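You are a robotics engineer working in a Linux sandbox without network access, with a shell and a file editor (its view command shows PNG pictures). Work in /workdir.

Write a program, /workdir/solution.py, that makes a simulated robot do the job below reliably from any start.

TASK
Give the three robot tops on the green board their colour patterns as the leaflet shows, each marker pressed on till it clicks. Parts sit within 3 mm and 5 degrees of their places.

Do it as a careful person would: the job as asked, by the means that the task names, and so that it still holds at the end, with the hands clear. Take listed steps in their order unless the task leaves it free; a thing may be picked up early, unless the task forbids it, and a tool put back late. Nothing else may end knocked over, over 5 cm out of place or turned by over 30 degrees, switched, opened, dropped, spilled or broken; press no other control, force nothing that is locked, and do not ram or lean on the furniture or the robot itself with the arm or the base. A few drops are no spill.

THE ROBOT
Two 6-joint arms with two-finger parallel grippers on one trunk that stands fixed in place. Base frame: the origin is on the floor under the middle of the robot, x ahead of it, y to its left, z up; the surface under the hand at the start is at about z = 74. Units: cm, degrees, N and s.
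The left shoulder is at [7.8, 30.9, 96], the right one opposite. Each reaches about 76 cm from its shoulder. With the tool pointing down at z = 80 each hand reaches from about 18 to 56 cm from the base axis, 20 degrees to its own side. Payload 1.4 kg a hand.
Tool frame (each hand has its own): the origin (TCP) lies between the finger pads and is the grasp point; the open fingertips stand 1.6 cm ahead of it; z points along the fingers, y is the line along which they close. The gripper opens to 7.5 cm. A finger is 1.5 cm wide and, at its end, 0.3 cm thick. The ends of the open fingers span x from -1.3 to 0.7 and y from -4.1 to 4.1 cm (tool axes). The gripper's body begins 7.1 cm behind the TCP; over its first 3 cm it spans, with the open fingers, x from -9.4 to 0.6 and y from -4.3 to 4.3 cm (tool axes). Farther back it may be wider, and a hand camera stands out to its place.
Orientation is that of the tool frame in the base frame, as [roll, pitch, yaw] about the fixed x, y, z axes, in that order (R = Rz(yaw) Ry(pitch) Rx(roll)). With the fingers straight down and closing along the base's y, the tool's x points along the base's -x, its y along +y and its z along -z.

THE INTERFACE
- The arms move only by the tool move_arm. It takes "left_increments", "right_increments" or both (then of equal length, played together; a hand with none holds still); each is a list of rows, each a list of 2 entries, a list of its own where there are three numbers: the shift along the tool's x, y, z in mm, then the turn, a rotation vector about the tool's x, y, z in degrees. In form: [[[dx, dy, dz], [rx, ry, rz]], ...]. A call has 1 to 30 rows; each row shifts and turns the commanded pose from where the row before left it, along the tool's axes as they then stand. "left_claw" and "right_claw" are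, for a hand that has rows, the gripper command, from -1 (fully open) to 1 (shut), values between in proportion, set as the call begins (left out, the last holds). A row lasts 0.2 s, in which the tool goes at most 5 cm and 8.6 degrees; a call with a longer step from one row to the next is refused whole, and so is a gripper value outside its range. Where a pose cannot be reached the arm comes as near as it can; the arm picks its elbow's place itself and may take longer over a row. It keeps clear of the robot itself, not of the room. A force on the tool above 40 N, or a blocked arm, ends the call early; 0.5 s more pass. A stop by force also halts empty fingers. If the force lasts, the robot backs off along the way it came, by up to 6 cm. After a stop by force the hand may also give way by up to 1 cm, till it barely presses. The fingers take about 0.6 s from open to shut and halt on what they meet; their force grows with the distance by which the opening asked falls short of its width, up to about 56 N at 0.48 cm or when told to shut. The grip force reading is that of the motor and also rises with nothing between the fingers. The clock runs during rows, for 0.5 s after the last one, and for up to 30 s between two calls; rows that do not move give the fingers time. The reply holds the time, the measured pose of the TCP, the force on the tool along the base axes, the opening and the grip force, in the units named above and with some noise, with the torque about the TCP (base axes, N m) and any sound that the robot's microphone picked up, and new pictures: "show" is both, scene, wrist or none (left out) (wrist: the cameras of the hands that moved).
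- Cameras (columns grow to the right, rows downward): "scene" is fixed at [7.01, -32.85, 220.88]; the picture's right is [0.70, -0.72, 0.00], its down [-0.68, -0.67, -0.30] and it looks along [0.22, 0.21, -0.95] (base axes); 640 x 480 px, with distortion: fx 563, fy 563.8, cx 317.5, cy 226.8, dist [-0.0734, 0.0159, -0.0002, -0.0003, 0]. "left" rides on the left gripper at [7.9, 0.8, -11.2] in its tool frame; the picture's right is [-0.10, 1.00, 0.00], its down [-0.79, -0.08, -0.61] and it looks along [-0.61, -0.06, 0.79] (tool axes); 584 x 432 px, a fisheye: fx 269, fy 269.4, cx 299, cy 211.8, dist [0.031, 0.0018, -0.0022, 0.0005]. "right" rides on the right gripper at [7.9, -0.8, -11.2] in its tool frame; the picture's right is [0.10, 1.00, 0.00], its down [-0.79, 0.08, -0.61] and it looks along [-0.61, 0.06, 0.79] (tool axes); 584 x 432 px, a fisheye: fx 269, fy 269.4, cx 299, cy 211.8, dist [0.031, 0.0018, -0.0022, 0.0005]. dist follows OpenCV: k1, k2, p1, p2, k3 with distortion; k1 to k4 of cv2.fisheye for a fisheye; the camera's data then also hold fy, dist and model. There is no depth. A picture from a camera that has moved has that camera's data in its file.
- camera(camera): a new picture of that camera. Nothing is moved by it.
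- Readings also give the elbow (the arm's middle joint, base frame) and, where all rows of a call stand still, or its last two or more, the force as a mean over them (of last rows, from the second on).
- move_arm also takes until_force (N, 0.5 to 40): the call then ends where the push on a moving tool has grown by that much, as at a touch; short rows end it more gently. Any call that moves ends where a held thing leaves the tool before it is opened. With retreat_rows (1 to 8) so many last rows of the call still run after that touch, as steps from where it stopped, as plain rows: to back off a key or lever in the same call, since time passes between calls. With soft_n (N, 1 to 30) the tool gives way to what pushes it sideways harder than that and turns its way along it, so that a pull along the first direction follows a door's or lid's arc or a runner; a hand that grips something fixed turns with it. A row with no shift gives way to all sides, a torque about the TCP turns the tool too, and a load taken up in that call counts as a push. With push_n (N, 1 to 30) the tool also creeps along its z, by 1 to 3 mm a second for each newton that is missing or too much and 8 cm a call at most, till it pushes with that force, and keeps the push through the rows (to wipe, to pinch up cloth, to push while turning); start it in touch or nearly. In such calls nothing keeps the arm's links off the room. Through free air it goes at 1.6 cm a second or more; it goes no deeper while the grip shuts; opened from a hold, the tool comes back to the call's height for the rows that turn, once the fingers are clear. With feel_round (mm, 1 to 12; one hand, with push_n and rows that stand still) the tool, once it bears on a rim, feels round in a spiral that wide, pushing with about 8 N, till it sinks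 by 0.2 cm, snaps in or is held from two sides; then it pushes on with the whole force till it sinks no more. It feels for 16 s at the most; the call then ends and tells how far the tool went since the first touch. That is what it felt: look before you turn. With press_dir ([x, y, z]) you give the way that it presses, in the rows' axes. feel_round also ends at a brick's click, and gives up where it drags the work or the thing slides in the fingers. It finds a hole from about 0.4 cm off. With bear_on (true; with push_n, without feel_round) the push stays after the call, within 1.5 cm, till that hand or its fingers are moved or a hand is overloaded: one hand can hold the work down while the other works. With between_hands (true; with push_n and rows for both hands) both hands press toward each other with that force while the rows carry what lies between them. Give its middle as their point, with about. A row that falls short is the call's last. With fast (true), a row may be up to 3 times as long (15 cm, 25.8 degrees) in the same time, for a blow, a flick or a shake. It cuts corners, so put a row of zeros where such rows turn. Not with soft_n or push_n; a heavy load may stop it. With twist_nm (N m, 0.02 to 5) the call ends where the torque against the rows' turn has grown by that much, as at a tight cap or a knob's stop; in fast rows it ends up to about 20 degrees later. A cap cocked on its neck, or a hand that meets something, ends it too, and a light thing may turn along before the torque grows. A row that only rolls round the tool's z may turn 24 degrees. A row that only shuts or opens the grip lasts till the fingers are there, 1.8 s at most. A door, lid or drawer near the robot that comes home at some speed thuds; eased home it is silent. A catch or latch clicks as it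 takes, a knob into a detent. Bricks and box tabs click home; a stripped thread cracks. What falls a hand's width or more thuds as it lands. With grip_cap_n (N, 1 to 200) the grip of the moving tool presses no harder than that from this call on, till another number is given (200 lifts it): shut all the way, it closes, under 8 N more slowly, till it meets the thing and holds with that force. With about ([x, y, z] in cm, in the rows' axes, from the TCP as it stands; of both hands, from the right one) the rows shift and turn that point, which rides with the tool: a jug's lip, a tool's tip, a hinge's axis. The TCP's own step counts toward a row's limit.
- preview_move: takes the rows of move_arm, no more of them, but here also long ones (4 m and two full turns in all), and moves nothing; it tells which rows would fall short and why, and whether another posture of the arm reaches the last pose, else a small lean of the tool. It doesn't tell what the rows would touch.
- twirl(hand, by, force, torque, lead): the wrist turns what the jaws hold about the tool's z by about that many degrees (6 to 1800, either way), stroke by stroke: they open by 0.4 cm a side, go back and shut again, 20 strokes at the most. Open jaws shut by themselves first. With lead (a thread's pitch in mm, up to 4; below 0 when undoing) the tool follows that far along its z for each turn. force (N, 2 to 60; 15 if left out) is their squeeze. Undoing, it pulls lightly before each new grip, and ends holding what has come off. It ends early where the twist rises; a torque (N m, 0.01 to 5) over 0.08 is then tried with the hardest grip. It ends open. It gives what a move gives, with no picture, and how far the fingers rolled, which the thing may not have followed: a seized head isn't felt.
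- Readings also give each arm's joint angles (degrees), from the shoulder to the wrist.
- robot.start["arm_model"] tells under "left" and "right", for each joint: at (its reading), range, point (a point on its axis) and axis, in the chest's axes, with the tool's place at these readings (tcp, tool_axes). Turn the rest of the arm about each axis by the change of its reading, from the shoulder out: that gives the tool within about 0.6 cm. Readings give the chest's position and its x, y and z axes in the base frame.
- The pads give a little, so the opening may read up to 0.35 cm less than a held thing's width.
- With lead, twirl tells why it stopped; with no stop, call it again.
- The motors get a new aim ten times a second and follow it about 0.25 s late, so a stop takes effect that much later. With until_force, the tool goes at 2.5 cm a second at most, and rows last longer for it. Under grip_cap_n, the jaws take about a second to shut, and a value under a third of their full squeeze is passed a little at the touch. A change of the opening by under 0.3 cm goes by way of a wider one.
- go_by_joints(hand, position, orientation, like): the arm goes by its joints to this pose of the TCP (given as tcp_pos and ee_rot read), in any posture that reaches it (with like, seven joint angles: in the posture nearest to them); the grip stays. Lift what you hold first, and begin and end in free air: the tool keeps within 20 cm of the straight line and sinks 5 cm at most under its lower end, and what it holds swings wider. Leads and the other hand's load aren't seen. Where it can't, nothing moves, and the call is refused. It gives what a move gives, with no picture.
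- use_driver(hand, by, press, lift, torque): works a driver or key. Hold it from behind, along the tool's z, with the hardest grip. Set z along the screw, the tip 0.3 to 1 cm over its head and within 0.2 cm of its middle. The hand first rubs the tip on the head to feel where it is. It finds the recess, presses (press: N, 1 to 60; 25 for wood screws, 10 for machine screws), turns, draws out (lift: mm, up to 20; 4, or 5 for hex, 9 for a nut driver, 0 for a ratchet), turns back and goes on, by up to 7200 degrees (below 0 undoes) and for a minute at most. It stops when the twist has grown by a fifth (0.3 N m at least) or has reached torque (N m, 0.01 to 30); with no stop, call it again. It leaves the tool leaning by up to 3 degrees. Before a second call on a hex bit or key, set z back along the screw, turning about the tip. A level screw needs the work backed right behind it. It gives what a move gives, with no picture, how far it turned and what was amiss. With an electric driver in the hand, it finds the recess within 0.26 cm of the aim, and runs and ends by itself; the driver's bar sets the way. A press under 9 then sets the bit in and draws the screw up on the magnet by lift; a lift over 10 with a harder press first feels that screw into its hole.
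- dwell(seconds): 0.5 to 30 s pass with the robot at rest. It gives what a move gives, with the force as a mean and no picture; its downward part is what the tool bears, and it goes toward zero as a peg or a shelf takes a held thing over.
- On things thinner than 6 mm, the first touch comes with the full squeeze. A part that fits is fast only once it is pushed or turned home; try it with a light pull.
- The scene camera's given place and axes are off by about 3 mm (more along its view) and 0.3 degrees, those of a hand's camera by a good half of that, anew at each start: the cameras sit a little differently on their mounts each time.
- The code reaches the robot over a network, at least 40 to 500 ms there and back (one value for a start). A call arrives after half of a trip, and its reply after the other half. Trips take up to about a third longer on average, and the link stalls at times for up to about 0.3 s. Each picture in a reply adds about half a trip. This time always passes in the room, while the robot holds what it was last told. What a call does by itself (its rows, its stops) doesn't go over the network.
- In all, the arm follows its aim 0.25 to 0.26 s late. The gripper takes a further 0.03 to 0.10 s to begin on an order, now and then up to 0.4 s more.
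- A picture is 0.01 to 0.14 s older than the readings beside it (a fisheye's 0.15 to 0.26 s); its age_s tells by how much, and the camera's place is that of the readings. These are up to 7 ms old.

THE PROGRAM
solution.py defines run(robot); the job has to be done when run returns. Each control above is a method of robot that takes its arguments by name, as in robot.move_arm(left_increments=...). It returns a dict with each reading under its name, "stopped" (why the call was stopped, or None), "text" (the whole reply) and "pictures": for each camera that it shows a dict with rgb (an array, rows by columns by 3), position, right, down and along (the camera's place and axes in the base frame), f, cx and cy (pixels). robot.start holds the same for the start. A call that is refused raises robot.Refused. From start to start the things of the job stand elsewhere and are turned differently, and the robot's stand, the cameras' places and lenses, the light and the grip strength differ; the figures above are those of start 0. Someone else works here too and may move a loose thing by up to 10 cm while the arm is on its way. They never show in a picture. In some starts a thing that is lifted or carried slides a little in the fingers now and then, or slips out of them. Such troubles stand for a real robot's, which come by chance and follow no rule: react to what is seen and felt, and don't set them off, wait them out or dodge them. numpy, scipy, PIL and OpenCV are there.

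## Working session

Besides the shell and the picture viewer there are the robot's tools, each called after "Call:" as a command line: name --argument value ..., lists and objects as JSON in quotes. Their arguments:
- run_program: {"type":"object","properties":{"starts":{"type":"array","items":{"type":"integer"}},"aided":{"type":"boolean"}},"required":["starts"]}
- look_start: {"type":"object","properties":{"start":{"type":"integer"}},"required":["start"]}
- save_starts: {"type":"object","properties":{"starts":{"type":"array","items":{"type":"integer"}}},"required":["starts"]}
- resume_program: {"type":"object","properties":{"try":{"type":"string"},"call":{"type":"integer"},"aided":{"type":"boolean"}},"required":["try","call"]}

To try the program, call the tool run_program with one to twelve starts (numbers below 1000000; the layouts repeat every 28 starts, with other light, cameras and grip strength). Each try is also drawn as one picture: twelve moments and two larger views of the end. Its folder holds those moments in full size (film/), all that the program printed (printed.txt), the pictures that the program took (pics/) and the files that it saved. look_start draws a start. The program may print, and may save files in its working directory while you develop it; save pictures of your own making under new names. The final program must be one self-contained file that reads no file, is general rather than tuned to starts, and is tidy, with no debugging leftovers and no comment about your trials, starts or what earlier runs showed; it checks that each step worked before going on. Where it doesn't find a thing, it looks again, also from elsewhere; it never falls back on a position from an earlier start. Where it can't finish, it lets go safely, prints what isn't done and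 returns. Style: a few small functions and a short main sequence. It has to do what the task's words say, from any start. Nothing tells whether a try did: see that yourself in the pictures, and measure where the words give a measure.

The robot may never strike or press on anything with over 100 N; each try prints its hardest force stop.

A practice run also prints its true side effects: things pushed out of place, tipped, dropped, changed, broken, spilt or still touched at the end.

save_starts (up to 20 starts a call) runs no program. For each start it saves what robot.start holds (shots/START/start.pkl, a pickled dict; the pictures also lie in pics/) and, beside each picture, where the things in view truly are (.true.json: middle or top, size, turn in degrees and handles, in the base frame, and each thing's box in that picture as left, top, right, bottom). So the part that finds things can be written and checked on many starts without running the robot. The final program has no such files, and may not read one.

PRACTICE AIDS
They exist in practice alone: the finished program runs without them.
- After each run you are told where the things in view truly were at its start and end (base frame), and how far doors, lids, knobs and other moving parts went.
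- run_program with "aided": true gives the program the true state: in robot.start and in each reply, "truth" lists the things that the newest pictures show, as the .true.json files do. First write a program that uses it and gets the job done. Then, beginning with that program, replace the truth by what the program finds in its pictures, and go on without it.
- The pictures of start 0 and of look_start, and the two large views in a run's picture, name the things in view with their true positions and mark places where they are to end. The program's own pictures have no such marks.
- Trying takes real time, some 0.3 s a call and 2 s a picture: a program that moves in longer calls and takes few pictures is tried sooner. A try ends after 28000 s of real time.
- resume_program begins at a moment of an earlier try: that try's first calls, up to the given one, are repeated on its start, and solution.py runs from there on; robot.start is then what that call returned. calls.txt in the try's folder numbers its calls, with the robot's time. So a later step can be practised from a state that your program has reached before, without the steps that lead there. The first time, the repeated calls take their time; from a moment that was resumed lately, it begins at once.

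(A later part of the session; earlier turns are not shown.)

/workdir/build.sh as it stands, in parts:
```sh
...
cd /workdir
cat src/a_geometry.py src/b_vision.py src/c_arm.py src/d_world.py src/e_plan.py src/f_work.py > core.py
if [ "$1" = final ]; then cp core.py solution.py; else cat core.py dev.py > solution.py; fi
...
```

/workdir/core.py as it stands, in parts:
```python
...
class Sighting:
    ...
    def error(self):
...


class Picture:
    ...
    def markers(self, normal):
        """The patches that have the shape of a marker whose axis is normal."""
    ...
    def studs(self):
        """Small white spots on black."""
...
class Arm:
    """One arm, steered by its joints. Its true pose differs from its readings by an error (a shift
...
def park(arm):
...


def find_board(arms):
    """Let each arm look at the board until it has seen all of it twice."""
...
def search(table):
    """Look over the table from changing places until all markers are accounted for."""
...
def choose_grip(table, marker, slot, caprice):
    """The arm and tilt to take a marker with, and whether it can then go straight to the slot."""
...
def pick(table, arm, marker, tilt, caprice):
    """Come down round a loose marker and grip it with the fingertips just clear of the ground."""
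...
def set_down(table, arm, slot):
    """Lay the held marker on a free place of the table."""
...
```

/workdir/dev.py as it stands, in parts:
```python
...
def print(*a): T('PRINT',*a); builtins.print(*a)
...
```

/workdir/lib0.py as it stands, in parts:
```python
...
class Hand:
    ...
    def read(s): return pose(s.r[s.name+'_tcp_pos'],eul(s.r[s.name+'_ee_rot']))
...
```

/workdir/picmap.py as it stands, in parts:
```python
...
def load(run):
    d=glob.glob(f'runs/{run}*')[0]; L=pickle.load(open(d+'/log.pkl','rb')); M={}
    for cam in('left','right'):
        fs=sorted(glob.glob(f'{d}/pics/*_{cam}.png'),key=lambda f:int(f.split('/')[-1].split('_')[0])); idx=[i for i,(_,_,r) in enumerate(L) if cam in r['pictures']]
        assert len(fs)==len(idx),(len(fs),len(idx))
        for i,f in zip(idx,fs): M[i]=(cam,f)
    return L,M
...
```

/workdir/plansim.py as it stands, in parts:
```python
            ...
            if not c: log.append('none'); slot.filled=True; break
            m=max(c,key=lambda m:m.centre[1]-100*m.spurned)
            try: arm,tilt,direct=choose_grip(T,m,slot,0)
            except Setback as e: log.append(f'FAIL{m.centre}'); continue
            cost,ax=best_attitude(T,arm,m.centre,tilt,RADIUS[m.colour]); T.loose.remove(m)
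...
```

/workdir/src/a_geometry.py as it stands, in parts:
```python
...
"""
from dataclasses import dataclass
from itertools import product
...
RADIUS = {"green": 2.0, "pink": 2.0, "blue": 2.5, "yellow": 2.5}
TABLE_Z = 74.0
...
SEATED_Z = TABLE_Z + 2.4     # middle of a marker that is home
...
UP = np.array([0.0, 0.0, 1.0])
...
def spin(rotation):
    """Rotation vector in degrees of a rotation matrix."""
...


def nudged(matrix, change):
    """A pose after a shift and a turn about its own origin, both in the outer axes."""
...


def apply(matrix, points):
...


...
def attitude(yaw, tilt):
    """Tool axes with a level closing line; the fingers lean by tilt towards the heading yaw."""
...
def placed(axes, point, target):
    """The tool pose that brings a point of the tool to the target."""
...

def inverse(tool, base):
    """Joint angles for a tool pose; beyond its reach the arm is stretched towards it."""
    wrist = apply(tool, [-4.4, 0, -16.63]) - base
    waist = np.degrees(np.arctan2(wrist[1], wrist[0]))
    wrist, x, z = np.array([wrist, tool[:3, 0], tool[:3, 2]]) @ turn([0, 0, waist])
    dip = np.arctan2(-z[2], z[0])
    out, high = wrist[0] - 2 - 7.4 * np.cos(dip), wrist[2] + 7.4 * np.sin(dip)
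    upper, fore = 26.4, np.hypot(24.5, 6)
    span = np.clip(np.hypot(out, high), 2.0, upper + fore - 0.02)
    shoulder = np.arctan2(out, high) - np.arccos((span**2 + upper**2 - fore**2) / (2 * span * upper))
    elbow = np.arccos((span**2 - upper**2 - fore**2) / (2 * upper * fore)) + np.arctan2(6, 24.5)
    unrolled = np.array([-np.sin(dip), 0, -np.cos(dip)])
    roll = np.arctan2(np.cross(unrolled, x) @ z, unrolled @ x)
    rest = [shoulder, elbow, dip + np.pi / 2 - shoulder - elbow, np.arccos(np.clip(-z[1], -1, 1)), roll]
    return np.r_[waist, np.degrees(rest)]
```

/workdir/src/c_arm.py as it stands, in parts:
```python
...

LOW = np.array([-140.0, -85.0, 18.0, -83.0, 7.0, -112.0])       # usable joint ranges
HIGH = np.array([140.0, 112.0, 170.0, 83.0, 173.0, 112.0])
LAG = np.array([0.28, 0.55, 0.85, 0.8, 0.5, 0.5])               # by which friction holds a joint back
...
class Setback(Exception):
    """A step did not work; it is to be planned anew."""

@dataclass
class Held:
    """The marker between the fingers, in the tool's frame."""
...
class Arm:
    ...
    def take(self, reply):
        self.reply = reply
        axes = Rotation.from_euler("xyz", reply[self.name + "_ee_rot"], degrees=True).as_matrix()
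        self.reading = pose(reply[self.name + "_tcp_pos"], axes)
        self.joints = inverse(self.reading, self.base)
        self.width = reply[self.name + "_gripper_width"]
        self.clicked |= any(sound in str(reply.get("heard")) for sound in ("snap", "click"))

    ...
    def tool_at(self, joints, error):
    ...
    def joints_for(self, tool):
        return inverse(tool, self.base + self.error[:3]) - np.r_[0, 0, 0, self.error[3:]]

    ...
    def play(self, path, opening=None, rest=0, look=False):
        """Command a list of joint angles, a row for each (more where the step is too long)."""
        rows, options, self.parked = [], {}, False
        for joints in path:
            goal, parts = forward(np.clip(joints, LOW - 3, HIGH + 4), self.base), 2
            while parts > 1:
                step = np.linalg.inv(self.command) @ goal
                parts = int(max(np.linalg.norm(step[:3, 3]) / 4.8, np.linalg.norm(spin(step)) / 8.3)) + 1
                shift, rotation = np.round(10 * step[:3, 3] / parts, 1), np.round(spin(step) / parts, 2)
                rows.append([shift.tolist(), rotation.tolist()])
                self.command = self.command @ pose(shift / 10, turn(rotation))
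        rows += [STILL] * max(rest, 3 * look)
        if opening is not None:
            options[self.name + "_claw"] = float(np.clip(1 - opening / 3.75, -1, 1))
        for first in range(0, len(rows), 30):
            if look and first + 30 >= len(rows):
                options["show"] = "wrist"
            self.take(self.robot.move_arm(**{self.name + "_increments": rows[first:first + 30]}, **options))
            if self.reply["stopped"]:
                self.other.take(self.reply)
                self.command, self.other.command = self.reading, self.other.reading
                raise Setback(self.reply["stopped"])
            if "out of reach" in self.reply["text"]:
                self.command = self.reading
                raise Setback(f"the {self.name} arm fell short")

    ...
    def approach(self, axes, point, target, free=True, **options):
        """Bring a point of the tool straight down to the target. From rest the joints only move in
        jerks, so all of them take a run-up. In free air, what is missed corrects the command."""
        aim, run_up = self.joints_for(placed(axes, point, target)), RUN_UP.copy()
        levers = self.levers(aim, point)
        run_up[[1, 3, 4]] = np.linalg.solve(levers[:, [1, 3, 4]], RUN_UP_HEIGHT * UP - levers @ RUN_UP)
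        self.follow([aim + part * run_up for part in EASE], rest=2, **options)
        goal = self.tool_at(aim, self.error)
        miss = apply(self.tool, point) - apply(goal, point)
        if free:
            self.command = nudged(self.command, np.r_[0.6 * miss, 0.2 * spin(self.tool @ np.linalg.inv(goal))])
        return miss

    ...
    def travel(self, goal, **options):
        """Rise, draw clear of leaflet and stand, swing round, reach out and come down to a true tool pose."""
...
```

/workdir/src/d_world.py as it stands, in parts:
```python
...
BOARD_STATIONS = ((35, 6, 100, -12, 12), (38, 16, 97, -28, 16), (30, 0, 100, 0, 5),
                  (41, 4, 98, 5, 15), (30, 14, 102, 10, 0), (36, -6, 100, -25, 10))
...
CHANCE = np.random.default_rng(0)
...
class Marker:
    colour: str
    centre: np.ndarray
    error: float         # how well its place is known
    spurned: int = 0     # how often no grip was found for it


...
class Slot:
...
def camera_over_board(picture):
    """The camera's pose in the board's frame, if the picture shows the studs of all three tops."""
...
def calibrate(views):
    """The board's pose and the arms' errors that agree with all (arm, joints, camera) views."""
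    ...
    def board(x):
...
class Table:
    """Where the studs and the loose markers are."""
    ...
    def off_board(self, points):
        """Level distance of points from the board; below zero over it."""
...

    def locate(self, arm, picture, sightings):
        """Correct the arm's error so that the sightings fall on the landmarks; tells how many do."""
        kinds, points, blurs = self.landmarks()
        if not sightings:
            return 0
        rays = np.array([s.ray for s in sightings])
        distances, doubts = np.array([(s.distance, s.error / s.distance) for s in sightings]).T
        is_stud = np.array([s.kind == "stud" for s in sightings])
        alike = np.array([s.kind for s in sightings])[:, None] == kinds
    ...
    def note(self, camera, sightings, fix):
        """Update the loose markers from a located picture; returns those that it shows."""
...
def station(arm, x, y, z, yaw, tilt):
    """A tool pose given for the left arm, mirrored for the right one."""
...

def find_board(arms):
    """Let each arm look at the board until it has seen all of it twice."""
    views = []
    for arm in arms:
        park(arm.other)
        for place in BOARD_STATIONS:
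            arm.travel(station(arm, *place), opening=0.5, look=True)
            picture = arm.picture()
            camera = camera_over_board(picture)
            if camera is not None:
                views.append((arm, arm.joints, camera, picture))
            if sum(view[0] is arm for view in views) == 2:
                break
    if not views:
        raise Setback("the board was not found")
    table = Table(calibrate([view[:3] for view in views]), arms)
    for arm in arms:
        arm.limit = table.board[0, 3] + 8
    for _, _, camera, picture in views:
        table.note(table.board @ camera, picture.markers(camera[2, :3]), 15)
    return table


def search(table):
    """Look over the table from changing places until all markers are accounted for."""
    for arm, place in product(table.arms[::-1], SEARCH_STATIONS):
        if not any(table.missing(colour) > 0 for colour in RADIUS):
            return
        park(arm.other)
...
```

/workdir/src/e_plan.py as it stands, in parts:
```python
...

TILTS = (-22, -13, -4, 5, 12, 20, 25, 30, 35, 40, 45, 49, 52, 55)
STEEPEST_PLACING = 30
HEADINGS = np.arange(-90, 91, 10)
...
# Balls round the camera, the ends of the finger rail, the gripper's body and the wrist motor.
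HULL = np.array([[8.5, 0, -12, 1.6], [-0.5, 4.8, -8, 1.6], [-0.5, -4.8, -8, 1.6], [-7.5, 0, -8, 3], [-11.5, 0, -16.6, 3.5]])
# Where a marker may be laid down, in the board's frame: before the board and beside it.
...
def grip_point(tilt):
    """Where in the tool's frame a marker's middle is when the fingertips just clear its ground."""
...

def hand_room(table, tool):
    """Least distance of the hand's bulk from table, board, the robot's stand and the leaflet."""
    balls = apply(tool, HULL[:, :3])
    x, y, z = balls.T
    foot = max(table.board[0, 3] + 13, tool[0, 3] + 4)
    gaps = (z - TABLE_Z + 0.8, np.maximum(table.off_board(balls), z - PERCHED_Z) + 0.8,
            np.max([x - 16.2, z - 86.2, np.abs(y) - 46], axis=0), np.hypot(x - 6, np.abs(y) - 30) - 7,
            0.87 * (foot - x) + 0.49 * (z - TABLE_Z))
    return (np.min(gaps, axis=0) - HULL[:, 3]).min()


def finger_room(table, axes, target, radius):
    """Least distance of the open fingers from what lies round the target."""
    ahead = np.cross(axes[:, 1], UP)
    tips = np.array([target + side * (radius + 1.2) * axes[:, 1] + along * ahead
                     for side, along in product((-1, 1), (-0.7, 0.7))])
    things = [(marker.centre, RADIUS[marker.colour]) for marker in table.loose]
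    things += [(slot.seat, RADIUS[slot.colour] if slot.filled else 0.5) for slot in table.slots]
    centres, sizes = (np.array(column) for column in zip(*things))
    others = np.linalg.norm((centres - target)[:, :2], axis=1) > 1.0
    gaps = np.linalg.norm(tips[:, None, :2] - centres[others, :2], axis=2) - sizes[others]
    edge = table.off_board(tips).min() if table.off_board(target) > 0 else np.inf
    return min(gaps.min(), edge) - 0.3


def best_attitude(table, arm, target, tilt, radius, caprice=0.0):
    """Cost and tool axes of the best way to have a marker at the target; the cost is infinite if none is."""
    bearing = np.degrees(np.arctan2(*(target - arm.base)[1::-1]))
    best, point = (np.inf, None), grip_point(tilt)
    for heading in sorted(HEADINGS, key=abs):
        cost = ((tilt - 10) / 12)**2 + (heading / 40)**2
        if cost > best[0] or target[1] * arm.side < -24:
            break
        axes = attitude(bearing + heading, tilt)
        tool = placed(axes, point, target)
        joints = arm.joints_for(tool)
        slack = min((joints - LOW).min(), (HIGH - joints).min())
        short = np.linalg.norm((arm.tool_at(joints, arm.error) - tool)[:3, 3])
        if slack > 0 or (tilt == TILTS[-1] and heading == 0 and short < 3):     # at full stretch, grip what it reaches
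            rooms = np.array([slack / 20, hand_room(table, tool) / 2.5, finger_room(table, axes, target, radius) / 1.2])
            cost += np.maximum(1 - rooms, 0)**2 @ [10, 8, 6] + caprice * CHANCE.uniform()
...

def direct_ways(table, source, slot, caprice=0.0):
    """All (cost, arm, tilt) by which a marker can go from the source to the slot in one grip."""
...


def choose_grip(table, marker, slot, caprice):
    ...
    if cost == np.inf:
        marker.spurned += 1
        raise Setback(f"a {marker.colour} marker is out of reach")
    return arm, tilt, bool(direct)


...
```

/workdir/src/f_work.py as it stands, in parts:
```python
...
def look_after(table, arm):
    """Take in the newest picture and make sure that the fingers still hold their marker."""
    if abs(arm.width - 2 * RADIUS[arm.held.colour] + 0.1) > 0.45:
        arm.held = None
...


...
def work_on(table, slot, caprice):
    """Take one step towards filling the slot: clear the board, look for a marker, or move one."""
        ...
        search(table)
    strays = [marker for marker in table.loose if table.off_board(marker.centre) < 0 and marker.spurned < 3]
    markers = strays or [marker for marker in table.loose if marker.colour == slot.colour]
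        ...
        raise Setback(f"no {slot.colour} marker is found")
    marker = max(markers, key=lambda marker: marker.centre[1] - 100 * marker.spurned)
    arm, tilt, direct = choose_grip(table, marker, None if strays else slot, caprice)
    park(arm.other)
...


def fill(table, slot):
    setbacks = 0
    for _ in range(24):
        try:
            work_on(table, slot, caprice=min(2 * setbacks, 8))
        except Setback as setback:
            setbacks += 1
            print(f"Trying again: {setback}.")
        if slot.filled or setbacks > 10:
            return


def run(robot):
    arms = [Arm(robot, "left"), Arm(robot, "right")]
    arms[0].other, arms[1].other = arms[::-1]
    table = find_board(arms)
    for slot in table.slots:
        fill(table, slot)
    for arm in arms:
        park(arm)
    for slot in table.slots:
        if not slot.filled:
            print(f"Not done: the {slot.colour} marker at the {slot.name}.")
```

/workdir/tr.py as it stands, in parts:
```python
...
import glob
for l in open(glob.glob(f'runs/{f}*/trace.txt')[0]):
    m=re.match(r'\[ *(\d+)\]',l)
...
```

```bash
cd /workdir && python - <<'E'
import re
def sub(f,a,b):
    s=open(f).read(); assert s.count(a)==1,(f,a,s.count(a)); open(f,'w').write(s.replace(a,b))
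sub('src/a_geometry.py','''def inverse(tool, base):
    """Joint angles for a tool pose; beyond its reach the arm is stretched towards it."""''','''def inverse(tool, base, spare=0.01):
    """Joint angles for a tool pose; towards one that is too far the arm is stretched but for spare."""''')
sub('src/a_geometry.py','upper + fore - 0.02)','upper + fore - spare)')
sub('src/c_arm.py','''LOW = np.array([-140.0, -85.0, 18.0, -83.0, 7.0, -112.0])       # usable joint ranges
HIGH = np.array([140.0, 112.0, 170.0, 83.0, 173.0, 112.0])''','''LOW = np.array([-143.0, -87.0, 28.0, -86.0, 4.0, -115.0])       # usable joint ranges
HIGH = np.array([144.0, 116.0, 174.0, 87.0, 177.0, 116.0])
SPARE_REACH = 0.55                                              # a straighter elbow is not steerable''')
sub('src/c_arm.py','return inverse(tool, self.base + self.error[:3]) -','return inverse(tool, self.base + self.error[:3], SPARE_REACH) -')
sub('src/c_arm.py','np.clip(joints, LOW - 3, HIGH + 4)','np.clip(joints, LOW, HIGH)')
sub('src/c_arm.py','''        miss = apply(self.tool, point) - apply(goal, point)
        if free:
            self.command = nudged(self.command, np.r_[0.6 * miss, 0.2 * spin(self.tool @ np.linalg.inv(goal))])
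        return miss''','''        if free:
            self.command = nudged(self.command, 0.55 * np.r_[(self.tool - goal)[:3, 3], spin(self.tool @ np.linalg.inv(goal))])
        return apply(self.tool, point) - apply(goal, point)''')
sub('src/e_plan.py','45, 49, 52, 55)','44, 47, 50, 53)')
sub('src/e_plan.py','HULL = np.array([[8.5, 0, -12, 1.6],','HULL = np.array([[7.9, 0, -11.2, 1.9],')
s=open('src/e_plan.py').read()
a=s.index('def hand_room'); b=s.index('def direct_ways')
s=s[:a]+'''def hand_room(table, tool):
    """Least distance of the hand's bulk from table, board, markers, the robot's stand and the leaflet."""
    balls, (centres, sizes) = apply(tool, HULL[:, :3]), table.obstacles()
    x, y, z = balls.T
    aside = np.linalg.norm(balls[:, :2] - centres[:, None, :2], axis=2) - sizes[:, None]
    foot = max(table.board[0, 3] + 13, tool[0, 3] + 4)
    gaps = (z - TABLE_Z + 0.3, np.hypot(np.maximum(table.off_board(balls), 0), np.maximum(z - SEATED_Z + 0.8, 0)),
            np.hypot(np.maximum(aside, 0), np.maximum(z - centres[:, 2:] - 0.5, 0)).min(0),
            np.max([x - 16.2, z - 86.2, np.abs(y) - 46], axis=0), np.hypot(x - 6, np.abs(y) - 30) - 7,
            0.87 * (foot - x) + 0.49 * (z - TABLE_Z))
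    return (np.min(gaps, axis=0) - HULL[:, 3]).min()


def finger_room(table, axes, target, radius):
    """Least distance of the open fingers from what lies round the target."""
    ahead, (centres, sizes) = np.cross(axes[:, 1], UP), table.obstacles()
    tips = np.array([target + side * (radius + 1.2) * axes[:, 1] + along * ahead
                     for side, along in product((-1, 1), (-0.7, 0.7))])
    others = np.linalg.norm((centres - target)[:, :2], axis=1) > 1.0
    gaps = np.linalg.norm(tips[:, None, :2] - centres[others, :2], axis=2) - sizes[others]
    edge = table.off_board(tips).min() if table.off_board(target) > 0 else np.inf
    return min(gaps.min(), edge) - 0.3


def best_attitude(table, arm, target, tilt, radius, caprice=0.0):
    """Cost and tool axes of the best way to have a marker at the target; the cost is infinite if none is."""
    bearing = np.degrees(np.arctan2(*(target - arm.base)[1::-1]))
    best, point = (np.inf, None), grip_point(tilt)
    for heading in sorted(HEADINGS, key=abs):
        cost = ((tilt - 10) / 12)**2 + (heading / 40)**2
        if cost > best[0] or target[1] * arm.side < -24:
            break
        axes = attitude(bearing + heading, tilt)
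        joints = arm.joints_for(placed(axes, point, target))
        tool = arm.tool_at(joints, arm.error)
        slack = min((joints - LOW).min(), (HIGH - joints).min())
        short = np.linalg.norm(apply(tool, point) - target)
        if slack > 5 or (tilt >= 50 and heading == 0 and short < 2):     # at full stretch, grip what it reaches
            rooms = np.array([slack / 24, hand_room(table, tool) / 2.5, finger_room(table, axes, target, radius) / 1.2])
            cost += np.maximum(1 - rooms, 0)**2 @ [14, 8, 6] + 12 * short + caprice * CHANCE.uniform()
            if rooms[1] > -0.1 and rooms[2] > -0.8 and cost < best[0]:
                best = cost, axes
    return best


'''+s[b:]
s=s.replace('''        marker.spurned += 1
        raise Setback(f"a {marker''','''        raise Setback(f"a {marker''')
open('src/e_plan.py','w').write(s)
sub('src/d_world.py','''    def locate(self''','''    def obstacles(self):
        """Middles and radii of all markers and bare studs."""
        things = [(marker.centre, RADIUS[marker.colour]) for marker in self.loose]
        things += [(slot.seat, RADIUS[slot.colour] if slot.filled else 0.5) for slot in self.slots]
        return [np.array(column) for column in zip(*things)]

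    def locate(self''')
sub('src/d_world.py','spurned: int = 0     # how often no grip was found for it','tries: int = 0       # how often it was chosen and not taken')
sub('src/f_work.py','marker.spurned < 3]','marker.tries < 4]')
sub('src/f_work.py','''100 * marker.spurned)
''','''100 * (marker.tries // 2))
    marker.tries += 1
''')
sub('src/f_work.py','''    if abs(arm.width - 2 * RADIUS[arm.held.colour] + 0.1) > 0.45:''','''    if not 1.3 * RADIUS[arm.held.colour] < arm.width < 2 * RADIUS[arm.held.colour] + 0.35:''')
s=open('plansim.py').read().replace('100*m.spurned','100*m.tries').replace("log.append(f'FAIL{m.centre}');","log.append(f'FAIL{m.centre}'); m.tries+=1;"); open('plansim.py','w').write(s)
E
./build.sh && (python plansim.py 2 3 5 8 1 7 > tmp/p1.txt & python plansim.py 14 15 23 27 18 22 > tmp/p2.txt; wait; cat tmp/p1.txt tmp/p2.txt)
```

```text
2 (49.5, 6) 21 9 s l12 l12 l20 l12 l12 l12 l30 FAIL[77. 26. 74.] r30 <r40(6) [ 68. -30.]>[35. -2.]> l12 r12 r12 r20 r20 FAIL[77. 26. 74.] FAIL[77. 26. 74.] FAIL[77. 26. 74.] FAIL[77. 26. 74.] FAIL[77. 26. 74.] r12
3 (49.5, -14) 17 13 s l30 l20 l30 l12 l12 r25 r20 <l20(1) [57. 19.]>[35. 10.]> r12 r12 r12 r12 r25 r12 <r47(10) [ 64. -60.]>[ 50. -53.]> r12 none
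5 (49.5, 2) 16 7 s l12 l12 l20 l12 l30 r20 l25 r25 <r47(11) [ 71. -28.]>[ 35. -10.]> l12 r12 r12 r20 r12 r12 r30
8 (39.5, -9) 16 9 s <l40(7) [68. 20.]>[40. 30.]> l12 l12 l12 l12 l-13(9+6) l20 l20 r5 l25 r12 r5 r20 r-13(8+6) r20 r12
1 (49.5, 1) 16 6 s <l50(14) [71. 43.]>[50. 40.]> l12 l25 l20 l12 l12 r20 l30(8+3) r25 l12 r12 r12 r30 r12 r12 r12
7 (39.5, 2) 15 3 s l-13(8+4) l20 l5 l12 r30(8+3) r5 l12 r25 r20 r20 r12 r20 r12 r12 r12
14 (44.5, -4) 17 11 s l5 l12 l12 <l44(8) [70. 26.]>[52. 29.]> l12 l12 r12 <l53(20) [73. 19.]>[52. 29.]> l20 r30 l12 r20 r12 r12 r12 r12 r12
15 (44.5, -15) 17 9 s <l40(8) [68. 18.]>[36. 18.]> l12 l12 l20 l12 l12 r12 r12 r12 r12 r12 r12 r12 <r40(6) [ 65. -48.]>[ 52. -48.]> r12 r12 r12
23 (49.5, -13) 18 17 s l12 l20 <l44(8) [69. 26.]>[58. 26.]> l25 l12 r12 r12 <l12(5) [50. 16.]>[35. 15.]> r20 r12 r12 r12 r12 <r53(25) [ 71. -51.]>[ 50. -52.]> r12 r12 r12 r25
27 (49.5, -5) 16 6 s l12 l12 l20 l12 l12 r12 r25 r20 r12 r30(11+3) r12 r12 r12 r12 <r47(12) [ 71. -36.]>[ 50. -38.]> r12
18 (39.5, 2) 15 4 s l12 l12 l12 l12 l-13(8+5) r25(10+2) l5 r12 l-4 r20 r-4 r-13(9+7) r12 r12 r5
22 (39.5, -8) 15 3 s r20 l12 l5 l12 l20 l12 r12 r5 l20 r-13(9+4) r12 r12 r5 r-4 r12
```

```bash
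cd /workdir && cat > x2.py <<'E'
def run(robot):
    arms = [Arm(robot, "left"), Arm(robot, "right")]
    arms[0].other, arms[1].other = arms[::-1]
    table = find_board(arms)
    search(table)
    for _ in range(6):
        try:
            for arm in arms:
                if arm.held: set_down(table,arm,None)
            far=[m for m in table.loose if np.hypot(m.centre[0]-6,abs(m.centre[1])-30)>63]
            if not far: break
            marker=min(far,key=lambda m:m.centre[0]+100*m.tries); marker.tries+=1
            arm,tilt,_=choose_grip(table,marker,None,0); park(arm.other)
            pick(table,arm,marker,tilt,0)
            set_down(table,arm,None)
        except Setback as e: print(e)
E
cat core.py x2.py dev.py > solution.py
```

```text
(no output)
```

Call:
run_program --starts '[23,14,1]' --aided true

```text
start 23: the program ran to its end; ended at 96 s after 34 calls; force stops 0; side effects: none; picture: runs/016_start23/film.png
truly, at the start (base frame, cm): team marker middle [35.6, -31.9, 74.5], turned -27.0 degrees; number marker middle [50.9, 25.3, 74.5], turned -16.0 degrees; number marker middle [45.0, -45.6, 74.5], turned -57.0 degrees; number marker middle [36.0, 3.6, 74.5], turned 101.0 degrees; number marker middle [54.4, -56.3, 74.5], turned 156.0 degrees; team marker middle [36.4, -16.7, 74.5], turned 15.0 degrees; number marker middle [32.1, 35.1, 74.5], turned -156.0 degrees; number marker middle [33.2, -43.6, 74.5], turned 63.0 degrees; number marker middle [69.1, 25.5, 74.5], turned -48.0 degrees; number marker middle [30.6, -4.6, 74.5], turned -128.0 degrees; team marker middle [34.2, 15.9, 74.5], turned 136.0 degrees; number marker middle [28.2, -21.4, 74.5], turned 84.0 degrees; number marker middle [36.2, -53.8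, 74.5], turned -178.0 degrees; number marker middle [49.9, 16.4, 74.5], turned 59.0 degrees; number marker middle [71.4, -51.3, 74.5], turned 170.0 degrees
truly, at the end (base frame, cm): number marker middle [50.9, 25.3, 74.5], turned -16.0 degrees; number marker middle [45.0, -45.6, 74.5], turned -57.0 degrees; number marker middle [36.0, 3.6, 74.5], turned 101.0 degrees; number marker middle [54.4, -56.3, 74.5], turned 156.0 degrees; team marker middle [36.4, -16.7, 74.5], turned 15.0 degrees; number marker middle [32.1, 35.1, 74.5], turned -156.0 degrees; number marker middle [33.2, -43.6, 74.5], turned 63.0 degrees; number marker middle [57.8, 25.0, 74.5], turned -50.0 degrees; number marker middle [30.6, -4.6, 74.5], turned -128.0 degrees; team marker middle [34.2, 15.9, 74.5], turned 136.0 degrees; number marker middle [28.2, -21.4, 74.5], turned 84.0 degrees; number marker middle [36.2, -53.8, 74.5], turned -178.0 degrees; number marker middle [49.9, 16.4, 74.5], turned 59.0 degrees; number marker middle [57.4, -47.0, 74.5], turned 169.0 degrees; leaflet middle [78.1, -13.8, 87.3], turned -96.0 degrees
{'search': 1, 'pick': 2, 'set_down': 2, 'let_go': 2} real 123 pics 13

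start 14: the program ran to its end; ended at 83 s after 31 calls; force stops 0; side effects: none; picture: runs/016_start14/film.png
truly, at the start (base frame, cm): team marker middle [24.9, -21.8, 74.5], turned -175.0 degrees; number marker middle [73.3, 19.4, 74.5], turned -158.0 degrees; number marker middle [35.8, -50.0, 74.5], turned 32.0 degrees; number marker middle [57.2, -0.7, 74.5], turned 16.0 degrees; number marker middle [37.9, -34.9, 74.5], turned 128.0 degrees; team marker middle [30.5, -2.9, 74.5], turned -136.0 degrees; number marker middle [25.7, 11.8, 74.5], turned -176.0 degrees; number marker middle [57.5, -24.4, 74.5], turned 131.0 degrees; number marker middle [69.5, 26.3, 74.5], turned 9.0 degrees; number marker middle [40.7, 28.2, 74.5], turned -2.0 degrees; team marker middle [25.5, 28.3, 74.5], turned -109.0 degrees; number marker middle [28.2, -12.0, 74.5], turned -39.0 degrees; number marker middle [29.9, -31.3, 74.5], turned 46.0 degrees; number marker middle [44.8, 36.9, 74.5], turned 8.0 degrees; number marker middle [54.8, -35.9, 74.5], turned -22.0 degrees; leaflet middle [75.1, -9.0, 87.3], turned -96.0 degrees
truly, at the end (base frame, cm): team marker middle [24.9, -21.8, 74.5], turned -175.0 degrees; number marker middle [36.7, 34.7, 74.5], turned -135.0 degrees; number marker middle [35.8, -50.0, 74.5], turned 32.0 degrees; number marker middle [57.2, -0.7, 74.5], turned 16.0 degrees; number marker middle [37.9, -34.9, 74.5], turned 128.0 degrees; team marker middle [30.5, -2.9, 74.5], turned -136.0 degrees; number marker middle [25.7, 11.8, 74.5], turned -176.0 degrees; number marker middle [57.5, -24.4, 74.5], turned 131.0 degrees; number marker middle [52.8, 28.9, 74.5], turned 11.0 degrees; number marker middle [40.7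, 28.2, 74.5], turned -2.0 degrees; team marker middle [25.5, 28.3, 74.5], turned -109.0 degrees; number marker middle [28.2, -12.0, 74.5], turned -39.0 degrees; number marker middle [29.9, -31.3, 74.5], turned 46.0 degrees; number marker middle [44.8, 36.9, 74.5], turned 8.0 degrees; number marker middle [54.8, -35.9, 74.5], turned -22.0 degrees
{'search': 1, 'pick': 2, 'set_down': 2, 'let_go': 2} real 110 pics 13

start 1: the program ran to its end; ended at 55 s after 19 calls; force stops 0; side effects: none; picture: runs/016_start1/film.png
truly, at the start (base frame, cm): team marker middle [35.4, -17.5, 74.5], turned -159.0 degrees; number marker middle [63.6, 14.7, 74.5], turned -57.0 degrees; number marker middle [38.0, -38.8, 74.5], turned 124.0 degrees; number marker middle [60.8, 36.7, 74.5], turned -75.0 degrees; number marker middle [63.6, -26.9, 74.5], turned 125.0 degrees; team marker middle [26.1, 7.5, 74.5], turned 106.0 degrees; number marker middle [36.9, 1.4, 74.5], turned 14.0 degrees; number marker middle [44.4, -33.0, 74.5], turned 95.0 degrees; number marker middle [36.8, 43.5, 74.5], turned -101.0 degrees; number marker middle [33.9, 13.4, 74.5], turned 44.0 degrees; team marker middle [71.4, 42.7, 74.5], turned 114.0 degrees; number marker middle [37.2, -6.3, 74.5], turned -106.0 degrees; number marker middle [29.7, -41.4, 74.5], turned 0.0 degrees; number marker middle [31.7, 24.4, 74.5], turned 62.0 degrees; number marker middle [34.6, -28.6, 74.5], turned 83.0 degrees
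truly, at the end (base frame, cm): team marker middle [35.4, -17.5, 74.5], turned -159.0 degrees; number marker middle [63.6, 14.7, 74.5], turned -57.0 degrees; number marker middle [38.0, -38.8, 74.5], turned 124.0 degrees; number marker middle [60.8, 36.7, 74.5], turned -75.0 degrees; number marker middle [63.6, -26.9, 74.5], turned 125.0 degrees; team marker middle [26.1, 7.5, 74.5], turned 106.0 degrees; number marker middle [36.9, 1.4, 74.5], turned 14.0 degrees; number marker middle [44.4, -33.0, 74.5], turned 95.0 degrees; number marker middle [36.8, 43.5, 74.5], turned -101.0 degrees; number marker middle [33.9, 13.4, 74.5], turned 44.0 degrees; team marker middle [49.9, 40.0, 74.5], turned 116.0 degrees; number marker middle [37.2, -6.3, 74.5], turned -106.0 degrees; number marker middle [29.7, -41.4, 74.5], turned 0.0 degrees; number marker middle [31.7, 24.4, 74.5], turned 62.0 degrees; number marker middle [34.6, -28.6, 74.5], turned 83.0 degrees
{'search': 1, 'pick': 1, 'set_down': 1, 'let_go': 1} real 73 pics 9
```

```bash
cd /workdir && for s in 016_start23 016_start14 016_start1/; do echo $s; python tr.py ${s%/} 2>/dev/null | grep -v "^$" ; done 2>&1 | head -120; cat runs/016_start1/trace.txt | cut -c1-170
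```

```text
016_start23
[6] board [50.09 -13.79] [array([0.02, 0.26, -0.12, -0.05, -0.18, -2.63]), array([0.8 , -0.3 , -0.28, 1.33, 1.47, 3.03])] {'green': 0, 'pink': 0, 'blue': 0, 'yellow': 0}
[6] search {'green': 0, 'pink': 0, 'blue': 0, 'yellow': 0}
[7] pick left pink [69.34 26.26 74.42] tilt 40 t=13.1
[9] appr free z 77.42 miss [-0.17 0.08 -0.11] F [-8.55, 0.2, 1.33]
[9] see l fix 1 shown 1 jump 0.21 w 5.81 m [69.33 25.7 74.48] e 0.25 off [-0.24 0.82 2.84] F [-8.55, 0.2, 1.33] true [69.1, 25.5, 74.5] 0
[10] appr free z 76.08 miss [-0.1 -0.11 -0.14] F [-8.12, 0.18, 1.84]
[11] appr TOUCH z 73.68 miss [0.18 0.02 0.62] F [-11.1, 0.62, 3.6]
[11] ground 0.12
[12] appr free z 74.60 miss [-0.14 0. -0.01] F [-9.71, 0.49, 1.85]
[13] see l fix 0 shown 0 jump 0.00 w 3.84 held [0.46 0.02 1.57] t 39.7 sc 0.990 off [69.27 25.71 74.63] F [-7.04, 0.19, 1.85] true [69.2, 25.5, 74.6] 0
[13] set_down
[15] appr free z 78.00 miss [0.18 0.08 0.08] F [-6.55, 0.22, 0.98]
[15] see l fix 4 shown 2 jump 0.23 w 3.84 held [0.46 0.02 1.59] t 39.7 sc 0.990 off [57.88 25.56 78.16] F [-6.55, 0.22, 0.98] true [57.9, 25.3, 78.2] 14
[16] appr TOUCH z 74.91 miss [-0.06 -0.02 0.07] F [-7.09, 0.54, 2.38]
[16] let_go
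[19] see l fix 5 shown 3 jump 0.15 w 5.46
[20] pick right pink [72.42 -51.08 74.43] tilt 50 t=25.6
[22] appr free z 77.43 miss [-0.36 -0.1 -0.45] F [-10.9, 3.01, 1.7]
[22] see r fix 1 shown 1 jump 0.22 w 5.76 m [72.35 -50.95 74.45] e 0.26 off [-0.1 -0.35 2.48] F [-10.9, 3.01, 1.7] true [71.4, -51.3, 74.5] 0
[23] appr free z 76.05 miss [0.09 -0.07 -0.09] F [-6.94, 1.51, 1.64]
[24] appr TOUCH z 73.65 miss [0.14 0.02 0.47] F [-11.53, 3.44, 4.0]
[24] ground -0.03
[25] appr free z 74.42 miss [0.19 -0.13 0.19] F [-10.84, 2.91, 2.24]
[26] appr free z 74.42 miss [-0.2 0.16 -0.14] F [-11.1, 3.17, 2.18]
[27] appr free z 74.42 miss [-0.05 -0.06 0.01] F [-7.75, 1.86, 1.69]
[28] see r fix 0 shown 0 jump 0.00 w 3.83 held [0.45 -0.23 1.51] t 50.0 sc 0.990 off [72.15 -51.23 74.48] F [-7.32, 2.01, 1.97] true [71.3, -51.6, 74.5] 0
[28] set_down
[30] appr free z 78.00 miss [-0.12 0.07 -0.02] F [-7.52, 1.77, 0.64]
[30] see r fix 2 shown 1 jump 0.25 w 3.83 held [0.51 -0.24 1.44] t 50.0 sc 0.990 off [58.4 -46.61 78.16] F [-7.52, 1.77, 0.64] true [57.7, -47.0, 78.1] 25
[31] appr TOUCH z 75.24 miss [0.1 0.04 0.1] F [-8.65, 1.89, 1.67]
[31] let_go
[34] see r fix 3 shown 2 jump 0.13 w 5.45
016_start14
[6] board [45.1 -3.75] [array([-0.91, -0.61, -0.18, -1.14, 3.32, -1.27]), array([0.4 , -0.7 , -0.31, -0.33, 2.65, 2.16])] {'green': 0, 'pink': 0, 'blue': 0, 'yellow': 0}
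[6] search {'green': 0, 'pink': 0, 'blue': 0, 'yellow': 0}
[7] pick left pink [69.54 27.36 74.41] tilt 40 t=11.1
[9] appr free z 77.41 miss [-0.21 0.04 -0.23] F [-10.33, 0.26, 1.02]
[9] see l fix 2 shown 2 jump 0.06 w 5.83 m [69.35 27.22 74.44] e 0.22 off [0.02 0.19 2.78] F [-10.33, 0.26, 1.02] true [69.5, 26.3, 74.5] 0
[10] appr free z 76.04 miss [0.18 -0.07 0.09] F [-7.48, -0.66, 1.8]
[11] appr TOUCH z 73.64 miss [0.06 0.04 0.46] F [-11.07, -0.05, 3.5]
[11] ground -0.04
[12] appr free z 74.40 miss [-0.16 -0.02 -0.11] F [-10.46, 0.13, 1.81]
[13] see l fix 1 shown 1 jump 0.03 w 3.84 held [0.17 0.05 1.48] t 39.7 sc 0.990 off [69.32 27.28 74.47] F [-8.4, -0.01, 1.64] true [69.6, 26.4, 74.5] 0
[13] set_down
[15] appr free z 78.00 miss [-0.01 0.05 -0.07] F [-5.15, -0.83, 1.07]
[15] see l fix 5 shown 2 jump 0.36 w 3.84 held [0.18 0.05 1.48] t 39.7 sc 0.990 off [52.54 29.23 78.21] F [-5.15, -0.83, 1.07] true [52.8, 28.8, 78.2] 14
[16] appr TOUCH z 74.91 miss [-0.02 -0.02 0.09] F [-5.74, -0.6, 2.21]
[16] let_go
[19] see l fix 7 shown 3 jump 0.10 w 5.48
[19] pick left pink [73.31 20.3 74.43] tilt 50 t=52.7
[21] appr free z 77.43 miss [-0.05 0.02 -0.04] F [-8.98, 0.72, 1.83]
[21] see l fix 1 shown 1 jump 0.05 w 5.73 m [73.26 20.28 74.44] e 0.26 off [0.04 0.07 2.94] F [-8.98, 0.72, 1.83] true [73.3, 19.4, 74.5] 0
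[22] appr free z 76.04 miss [-0.1 0.08 -0.08] F [-10.58, 1.07, 1.98]
[23] appr TOUCH z 73.64 miss [0.16 0.06 0.46] F [-11.65, 1.27, 3.8]
[23] ground -0.04
[24] appr free z 74.41 miss [-0.01 -0.02 -0.05] F [-10.58, 1.13, 2.18]
[25] see l fix 0 shown 0 jump 0.00 w 3.89 held [0.46 0.06 1.39] t 49.9 sc 0.990 off [73.25 20.26 74.66] F [-6.36, 0.39, 1.97] true [73.5, 19.4, 74.6] 1
[25] set_down
[27] appr free z 78.00 miss [0.05 -0.07 -0.16] F [-3.49, -1.54, 1.25]
[27] see l fix 8 shown 1 jump 0.33 w 3.89 held [0.7 0.06 1.4] t 56.4 sc 0.990 off [36.32 34.75 77.95] F [-3.49, -1.54, 1.25] true [36.9, 34.6, 78.0] 24
[28] appr TOUCH z 75.44 miss [0.18 0.01 0.01] F [-3.2, -1.58, 1.78]
[28] let_go
[31] see l fix 9 shown 3 jump 0.09 w 5.35
016_start1/
[6] board [45.1 -3.75] [array([-0.91, -0.61, -0.18, -1.14, 3.32, -1.27]), array([0.4 , -0.7 , -0.31, -0.33, 2.65, 2.16])] {'green': 0, 'pink': 0, 'blue': 0, 'yellow': 0}
[6] search {'green': 0, 'pink': 0, 'blue': 0, 'yellow': 0}
[7] pick left pink [69.54 27.36 74.41] tilt 40 t=11.1
[9] appr free z 77.41 miss [-0.21 0.04 -0.23] F [-10.33, 0.26, 1.02]
[9] see l fix 2 shown 2 jump 0.06 w 5.83 m [69.35 27.22 74.44] e 0.22 off [0.02 0.19 2.78] F [-10.33, 0.26, 1.02] true [69.5, 26.3, 74.5] 0
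[10] appr free z 76.04 miss [0.18 -0.07 0.09] F [-7.48, -0.66, 1.8]
[11] appr TOUCH z 73.64 miss [0.06 0.04 0.46] F [-11.07, -0.05, 3.5]
[11] ground -0.04
[12] appr free z 74.40 miss [-0.16 -0.02 -0.11] F [-10.46, 0.13, 1.81]
[13] see l fix 1 shown 1 jump 0.03 w 3.84 held [0.17 0.05 1.48] t 39.7 sc 0.990 off [69.32 27.28 74.47] F [-8.4, -0.01, 1.64] true [69.6, 26.4, 74.5] 0
[13] set_down
[15] appr free z 78.00 miss [-0.01 0.05 -0.07] F [-5.15, -0.83, 1.07]
[15] see l fix 5 shown 2 jump 0.36 w 3.84 held [0.18 0.05 1.48] t 39.7 sc 0.990 off [52.54 29.23 78.21] F [-5.15, -0.83, 1.07] true [52.8, 28.8, 78.2] 14
[16] appr TOUCH z 74.91 miss [-0.02 -0.02 0.09] F [-5.74, -0.6, 2.21]
[16] let_go
[19] see l fix 7 shown 3 jump 0.10 w 5.48
[19] pick left pink [73.31 20.3 74.43] tilt 50 t=52.7
[21] appr free z 77.43 miss [-0.05 0.02 -0.04] F [-8.98, 0.72, 1.83]
[21] see l fix 1 shown 1 jump 0.05 w 5.73 m [73.26 20.28 74.44] e 0.26 off [0.04 0.07 2.94] F [-8.98, 0.72, 1.83] true [73.3, 19.4, 74.5] 0
[22] appr free z 76.04 miss [-0.1 0.08 -0.08] F [-10.58, 1.07, 1.98]
[23] appr TOUCH z 73.64 miss [0.16 0.06 0.46] F [-11.65, 1.27, 3.8]
[23] ground -0.04
[24] appr free z 74.41 miss [-0.01 -0.02 -0.05] F [-10.58, 1.13, 2.18]
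[25] see l fix 0 shown 0 jump 0.00 w 3.89 held [0.46 0.06 1.39] t 49.9 sc 0.990 off [73.25 20.26 74.66] F [-6.36, 0.39, 1.97] true [73.5, 19.4, 74.6] 1
[25] set_down
[27] appr free z 78.00 miss [0.05 -0.07 -0.16] F [-3.49, -1.54, 1.25]
[27] see l fix 8 shown 1 jump 0.33 w 3.89 held [0.7 0.06 1.4] t 56.4 sc 0.990 off [36.32 34.75 77.95] F [-3.49, -1.54, 1.25] true [36.9, 34.6, 78.0] 24
[28] appr TOUCH z 75.44 miss [0.18 0.01 0.01] F [-3.2, -1.58, 1.78]
[28] let_go
[31] see l fix 9 shown 3 jump 0.09 w 5.35
[  6] board [49.82  0.79] [array([ 0.18,  0.13, -0.35,  0.21, -0.71, -0.86]), array([-0.35,  0.44, -0.03, -0.34, -1.49, -1.46])] {'green': 0, 'pink': 0, 'blue': 0, 'yello
[  6] search {'green': 0, 'pink': 0, 'blue': 0, 'yellow': 0}
[  7] pick left blue [71.4  42.6  74.47] tilt 47 t=11.9
[  9]     appr free z 77.47 miss [-0.07 -0.08 -0.12] F [-10.03, -2.59, 1.73]
[  9]   see l fix 1 shown 1 jump 0.10 w 6.75 m [71.4  42.53 74.45] e 0.24  off [-0.16  0.03  2.95] F [-10.03, -2.59, 1.73] true [71.4, 42.7, 74.5] 0
[ 10]     appr free z 76.05 miss [-0.1  -0.08 -0.19] F [-10.25, -2.44, 1.87]
[ 11]     appr TOUCH z 73.65 miss [-0.03  0.13  0.41] F [-11.45, -2.66, 4.2]
[ 11]    ground -0.09
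[ 12]     appr free z 74.36 miss [ 0.05  0.05 -0.05] F [-10.57, -2.34, 2.12]
[ 13]   see l fix 0 shown 0 jump 0.00 w 4.89 held [ 0.46 -0.13  1.42] t 46.9 sc 0.990 off [71.41 42.45 74.43] F [-8.08, -1.98, 2.23] true [71.5, 42.6, 74.5] 0
[ 13] set_down 
[ 15]     appr free z 78.00 miss [-0.23 -0.14 -0.17] F [-5.06, -1.98, 0.77]
[ 15]   see l fix 5 shown 1 jump 0.30 w 4.89 held [ 0.48 -0.14  1.4 ] t 46.9 sc 0.990 off [49.51 39.57 78.13] F [-5.06, -1.98, 0.77] true [49.6, 39.8, 78.1] 22
[ 16]     appr TOUCH z 75.33 miss [-0.04  0.01  0.09] F [-5.51, -1.81, 1.63]
[ 16] let_go 
[ 19]   see l fix 7 shown 3 jump 0.06 w 6.42
```

```bash
cd /workdir && python - <<'E'
def sub(f,a,b):
    s=open(f).read(); assert s.count(a)==1,(f,a,s.count(a)); open(f,'w').write(s.replace(a,b))
sub('src/a_geometry.py','from dataclasses','from contextlib import contextmanager\nfrom dataclasses')
sub('src/c_arm.py','''@dataclass
class Held:''','''@contextmanager
def attempt():
    try:
        yield
    except Setback as setback:
        print(f"Setback: {setback}.")


@dataclass
class Held:''')
sub('src/c_arm.py','''        self.clicked |= any(sound in str(reply.get("heard")) for sound in ("snap", "click"))''','''        for sound in re.findall("snap|click|pop", str(reply.get("heard"))):
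            self.clicked = sound != "pop"''')
sub('src/a_geometry.py','from contextlib','import re\nfrom contextlib')
s=open('src/d_world.py').read()
a=s.index('def find_board'); b=s.index('def search')
s=s[:a]+'''def find_board(arms):
    """Let each arm look at the board until it has seen all of it twice; None if neither does."""
    views = []
    for arm, place in product(arms, BOARD_STATIONS):
        if sum(view[0] is arm for view in views) < 2:
            with attempt():
                park(arm.other)
                arm.travel(station(arm, *place), opening=0.5, look=True)
                picture = arm.picture()
                camera = camera_over_board(picture)
                if camera is not None:
                    views.append((arm, arm.joints, camera, picture))
    if not views:
        return None
    table = Table(calibrate([view[:3] for view in views]), arms)
    for arm in arms:
        arm.limit = table.board[0, 3] + 8
    for _, _, camera, picture in views:
        table.note(table.board @ camera, picture.markers(camera[2, :3]), 15)
    return table


'''+s[b:]
open('src/d_world.py','w').write(s)
s=open('src/f_work.py').read()
a=s.index('def fill')
s=s[:a]+'''def fill(table, slot):
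    for step in range(14):
        if not slot.filled:
            with attempt():
                work_on(table, slot, caprice=np.clip(2 * step - 2, 0, 8))


def withdraw(table, arms):
    """Lay down what is still held and take both hands away."""
    for _, arm in product(range(3), arms):
        with attempt():
            if arm.held:
                set_down(table, arm, None)
            park(arm)


def run(robot):
    arms = [Arm(robot, "left"), Arm(robot, "right")]
    arms[0].other, arms[1].other = arms[::-1]
    table = find_board(arms)
    if table is None:
        print("Not done: the board was not found, so no marker is fitted.")
        return
    for slot in table.slots:
        fill(table, slot)
    withdraw(table, arms)
    for slot in table.slots:
        if not slot.filled:
            print(f"Not done: the {slot.colour} marker at the {slot.name}.")
'''
open('src/f_work.py','w').write(s)
s=open('tr.py').read().replace("glob.glob(f'runs/{f}*/trace.txt')[0]","(glob.glob(f'runs/{f}/trace.txt') or glob.glob(f'runs/{f}*/trace.txt'))[0]"); open('tr.py','w').write(s)
s=open('picmap.py').read().replace("d=glob.glob(f'runs/{run}*')[0]","d=(glob.glob(f'runs/{run}') or glob.glob(f'runs/{run}*'))[0]"); open('picmap.py','w').write(s)
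E
./build.sh
```

```text
(no output)
```

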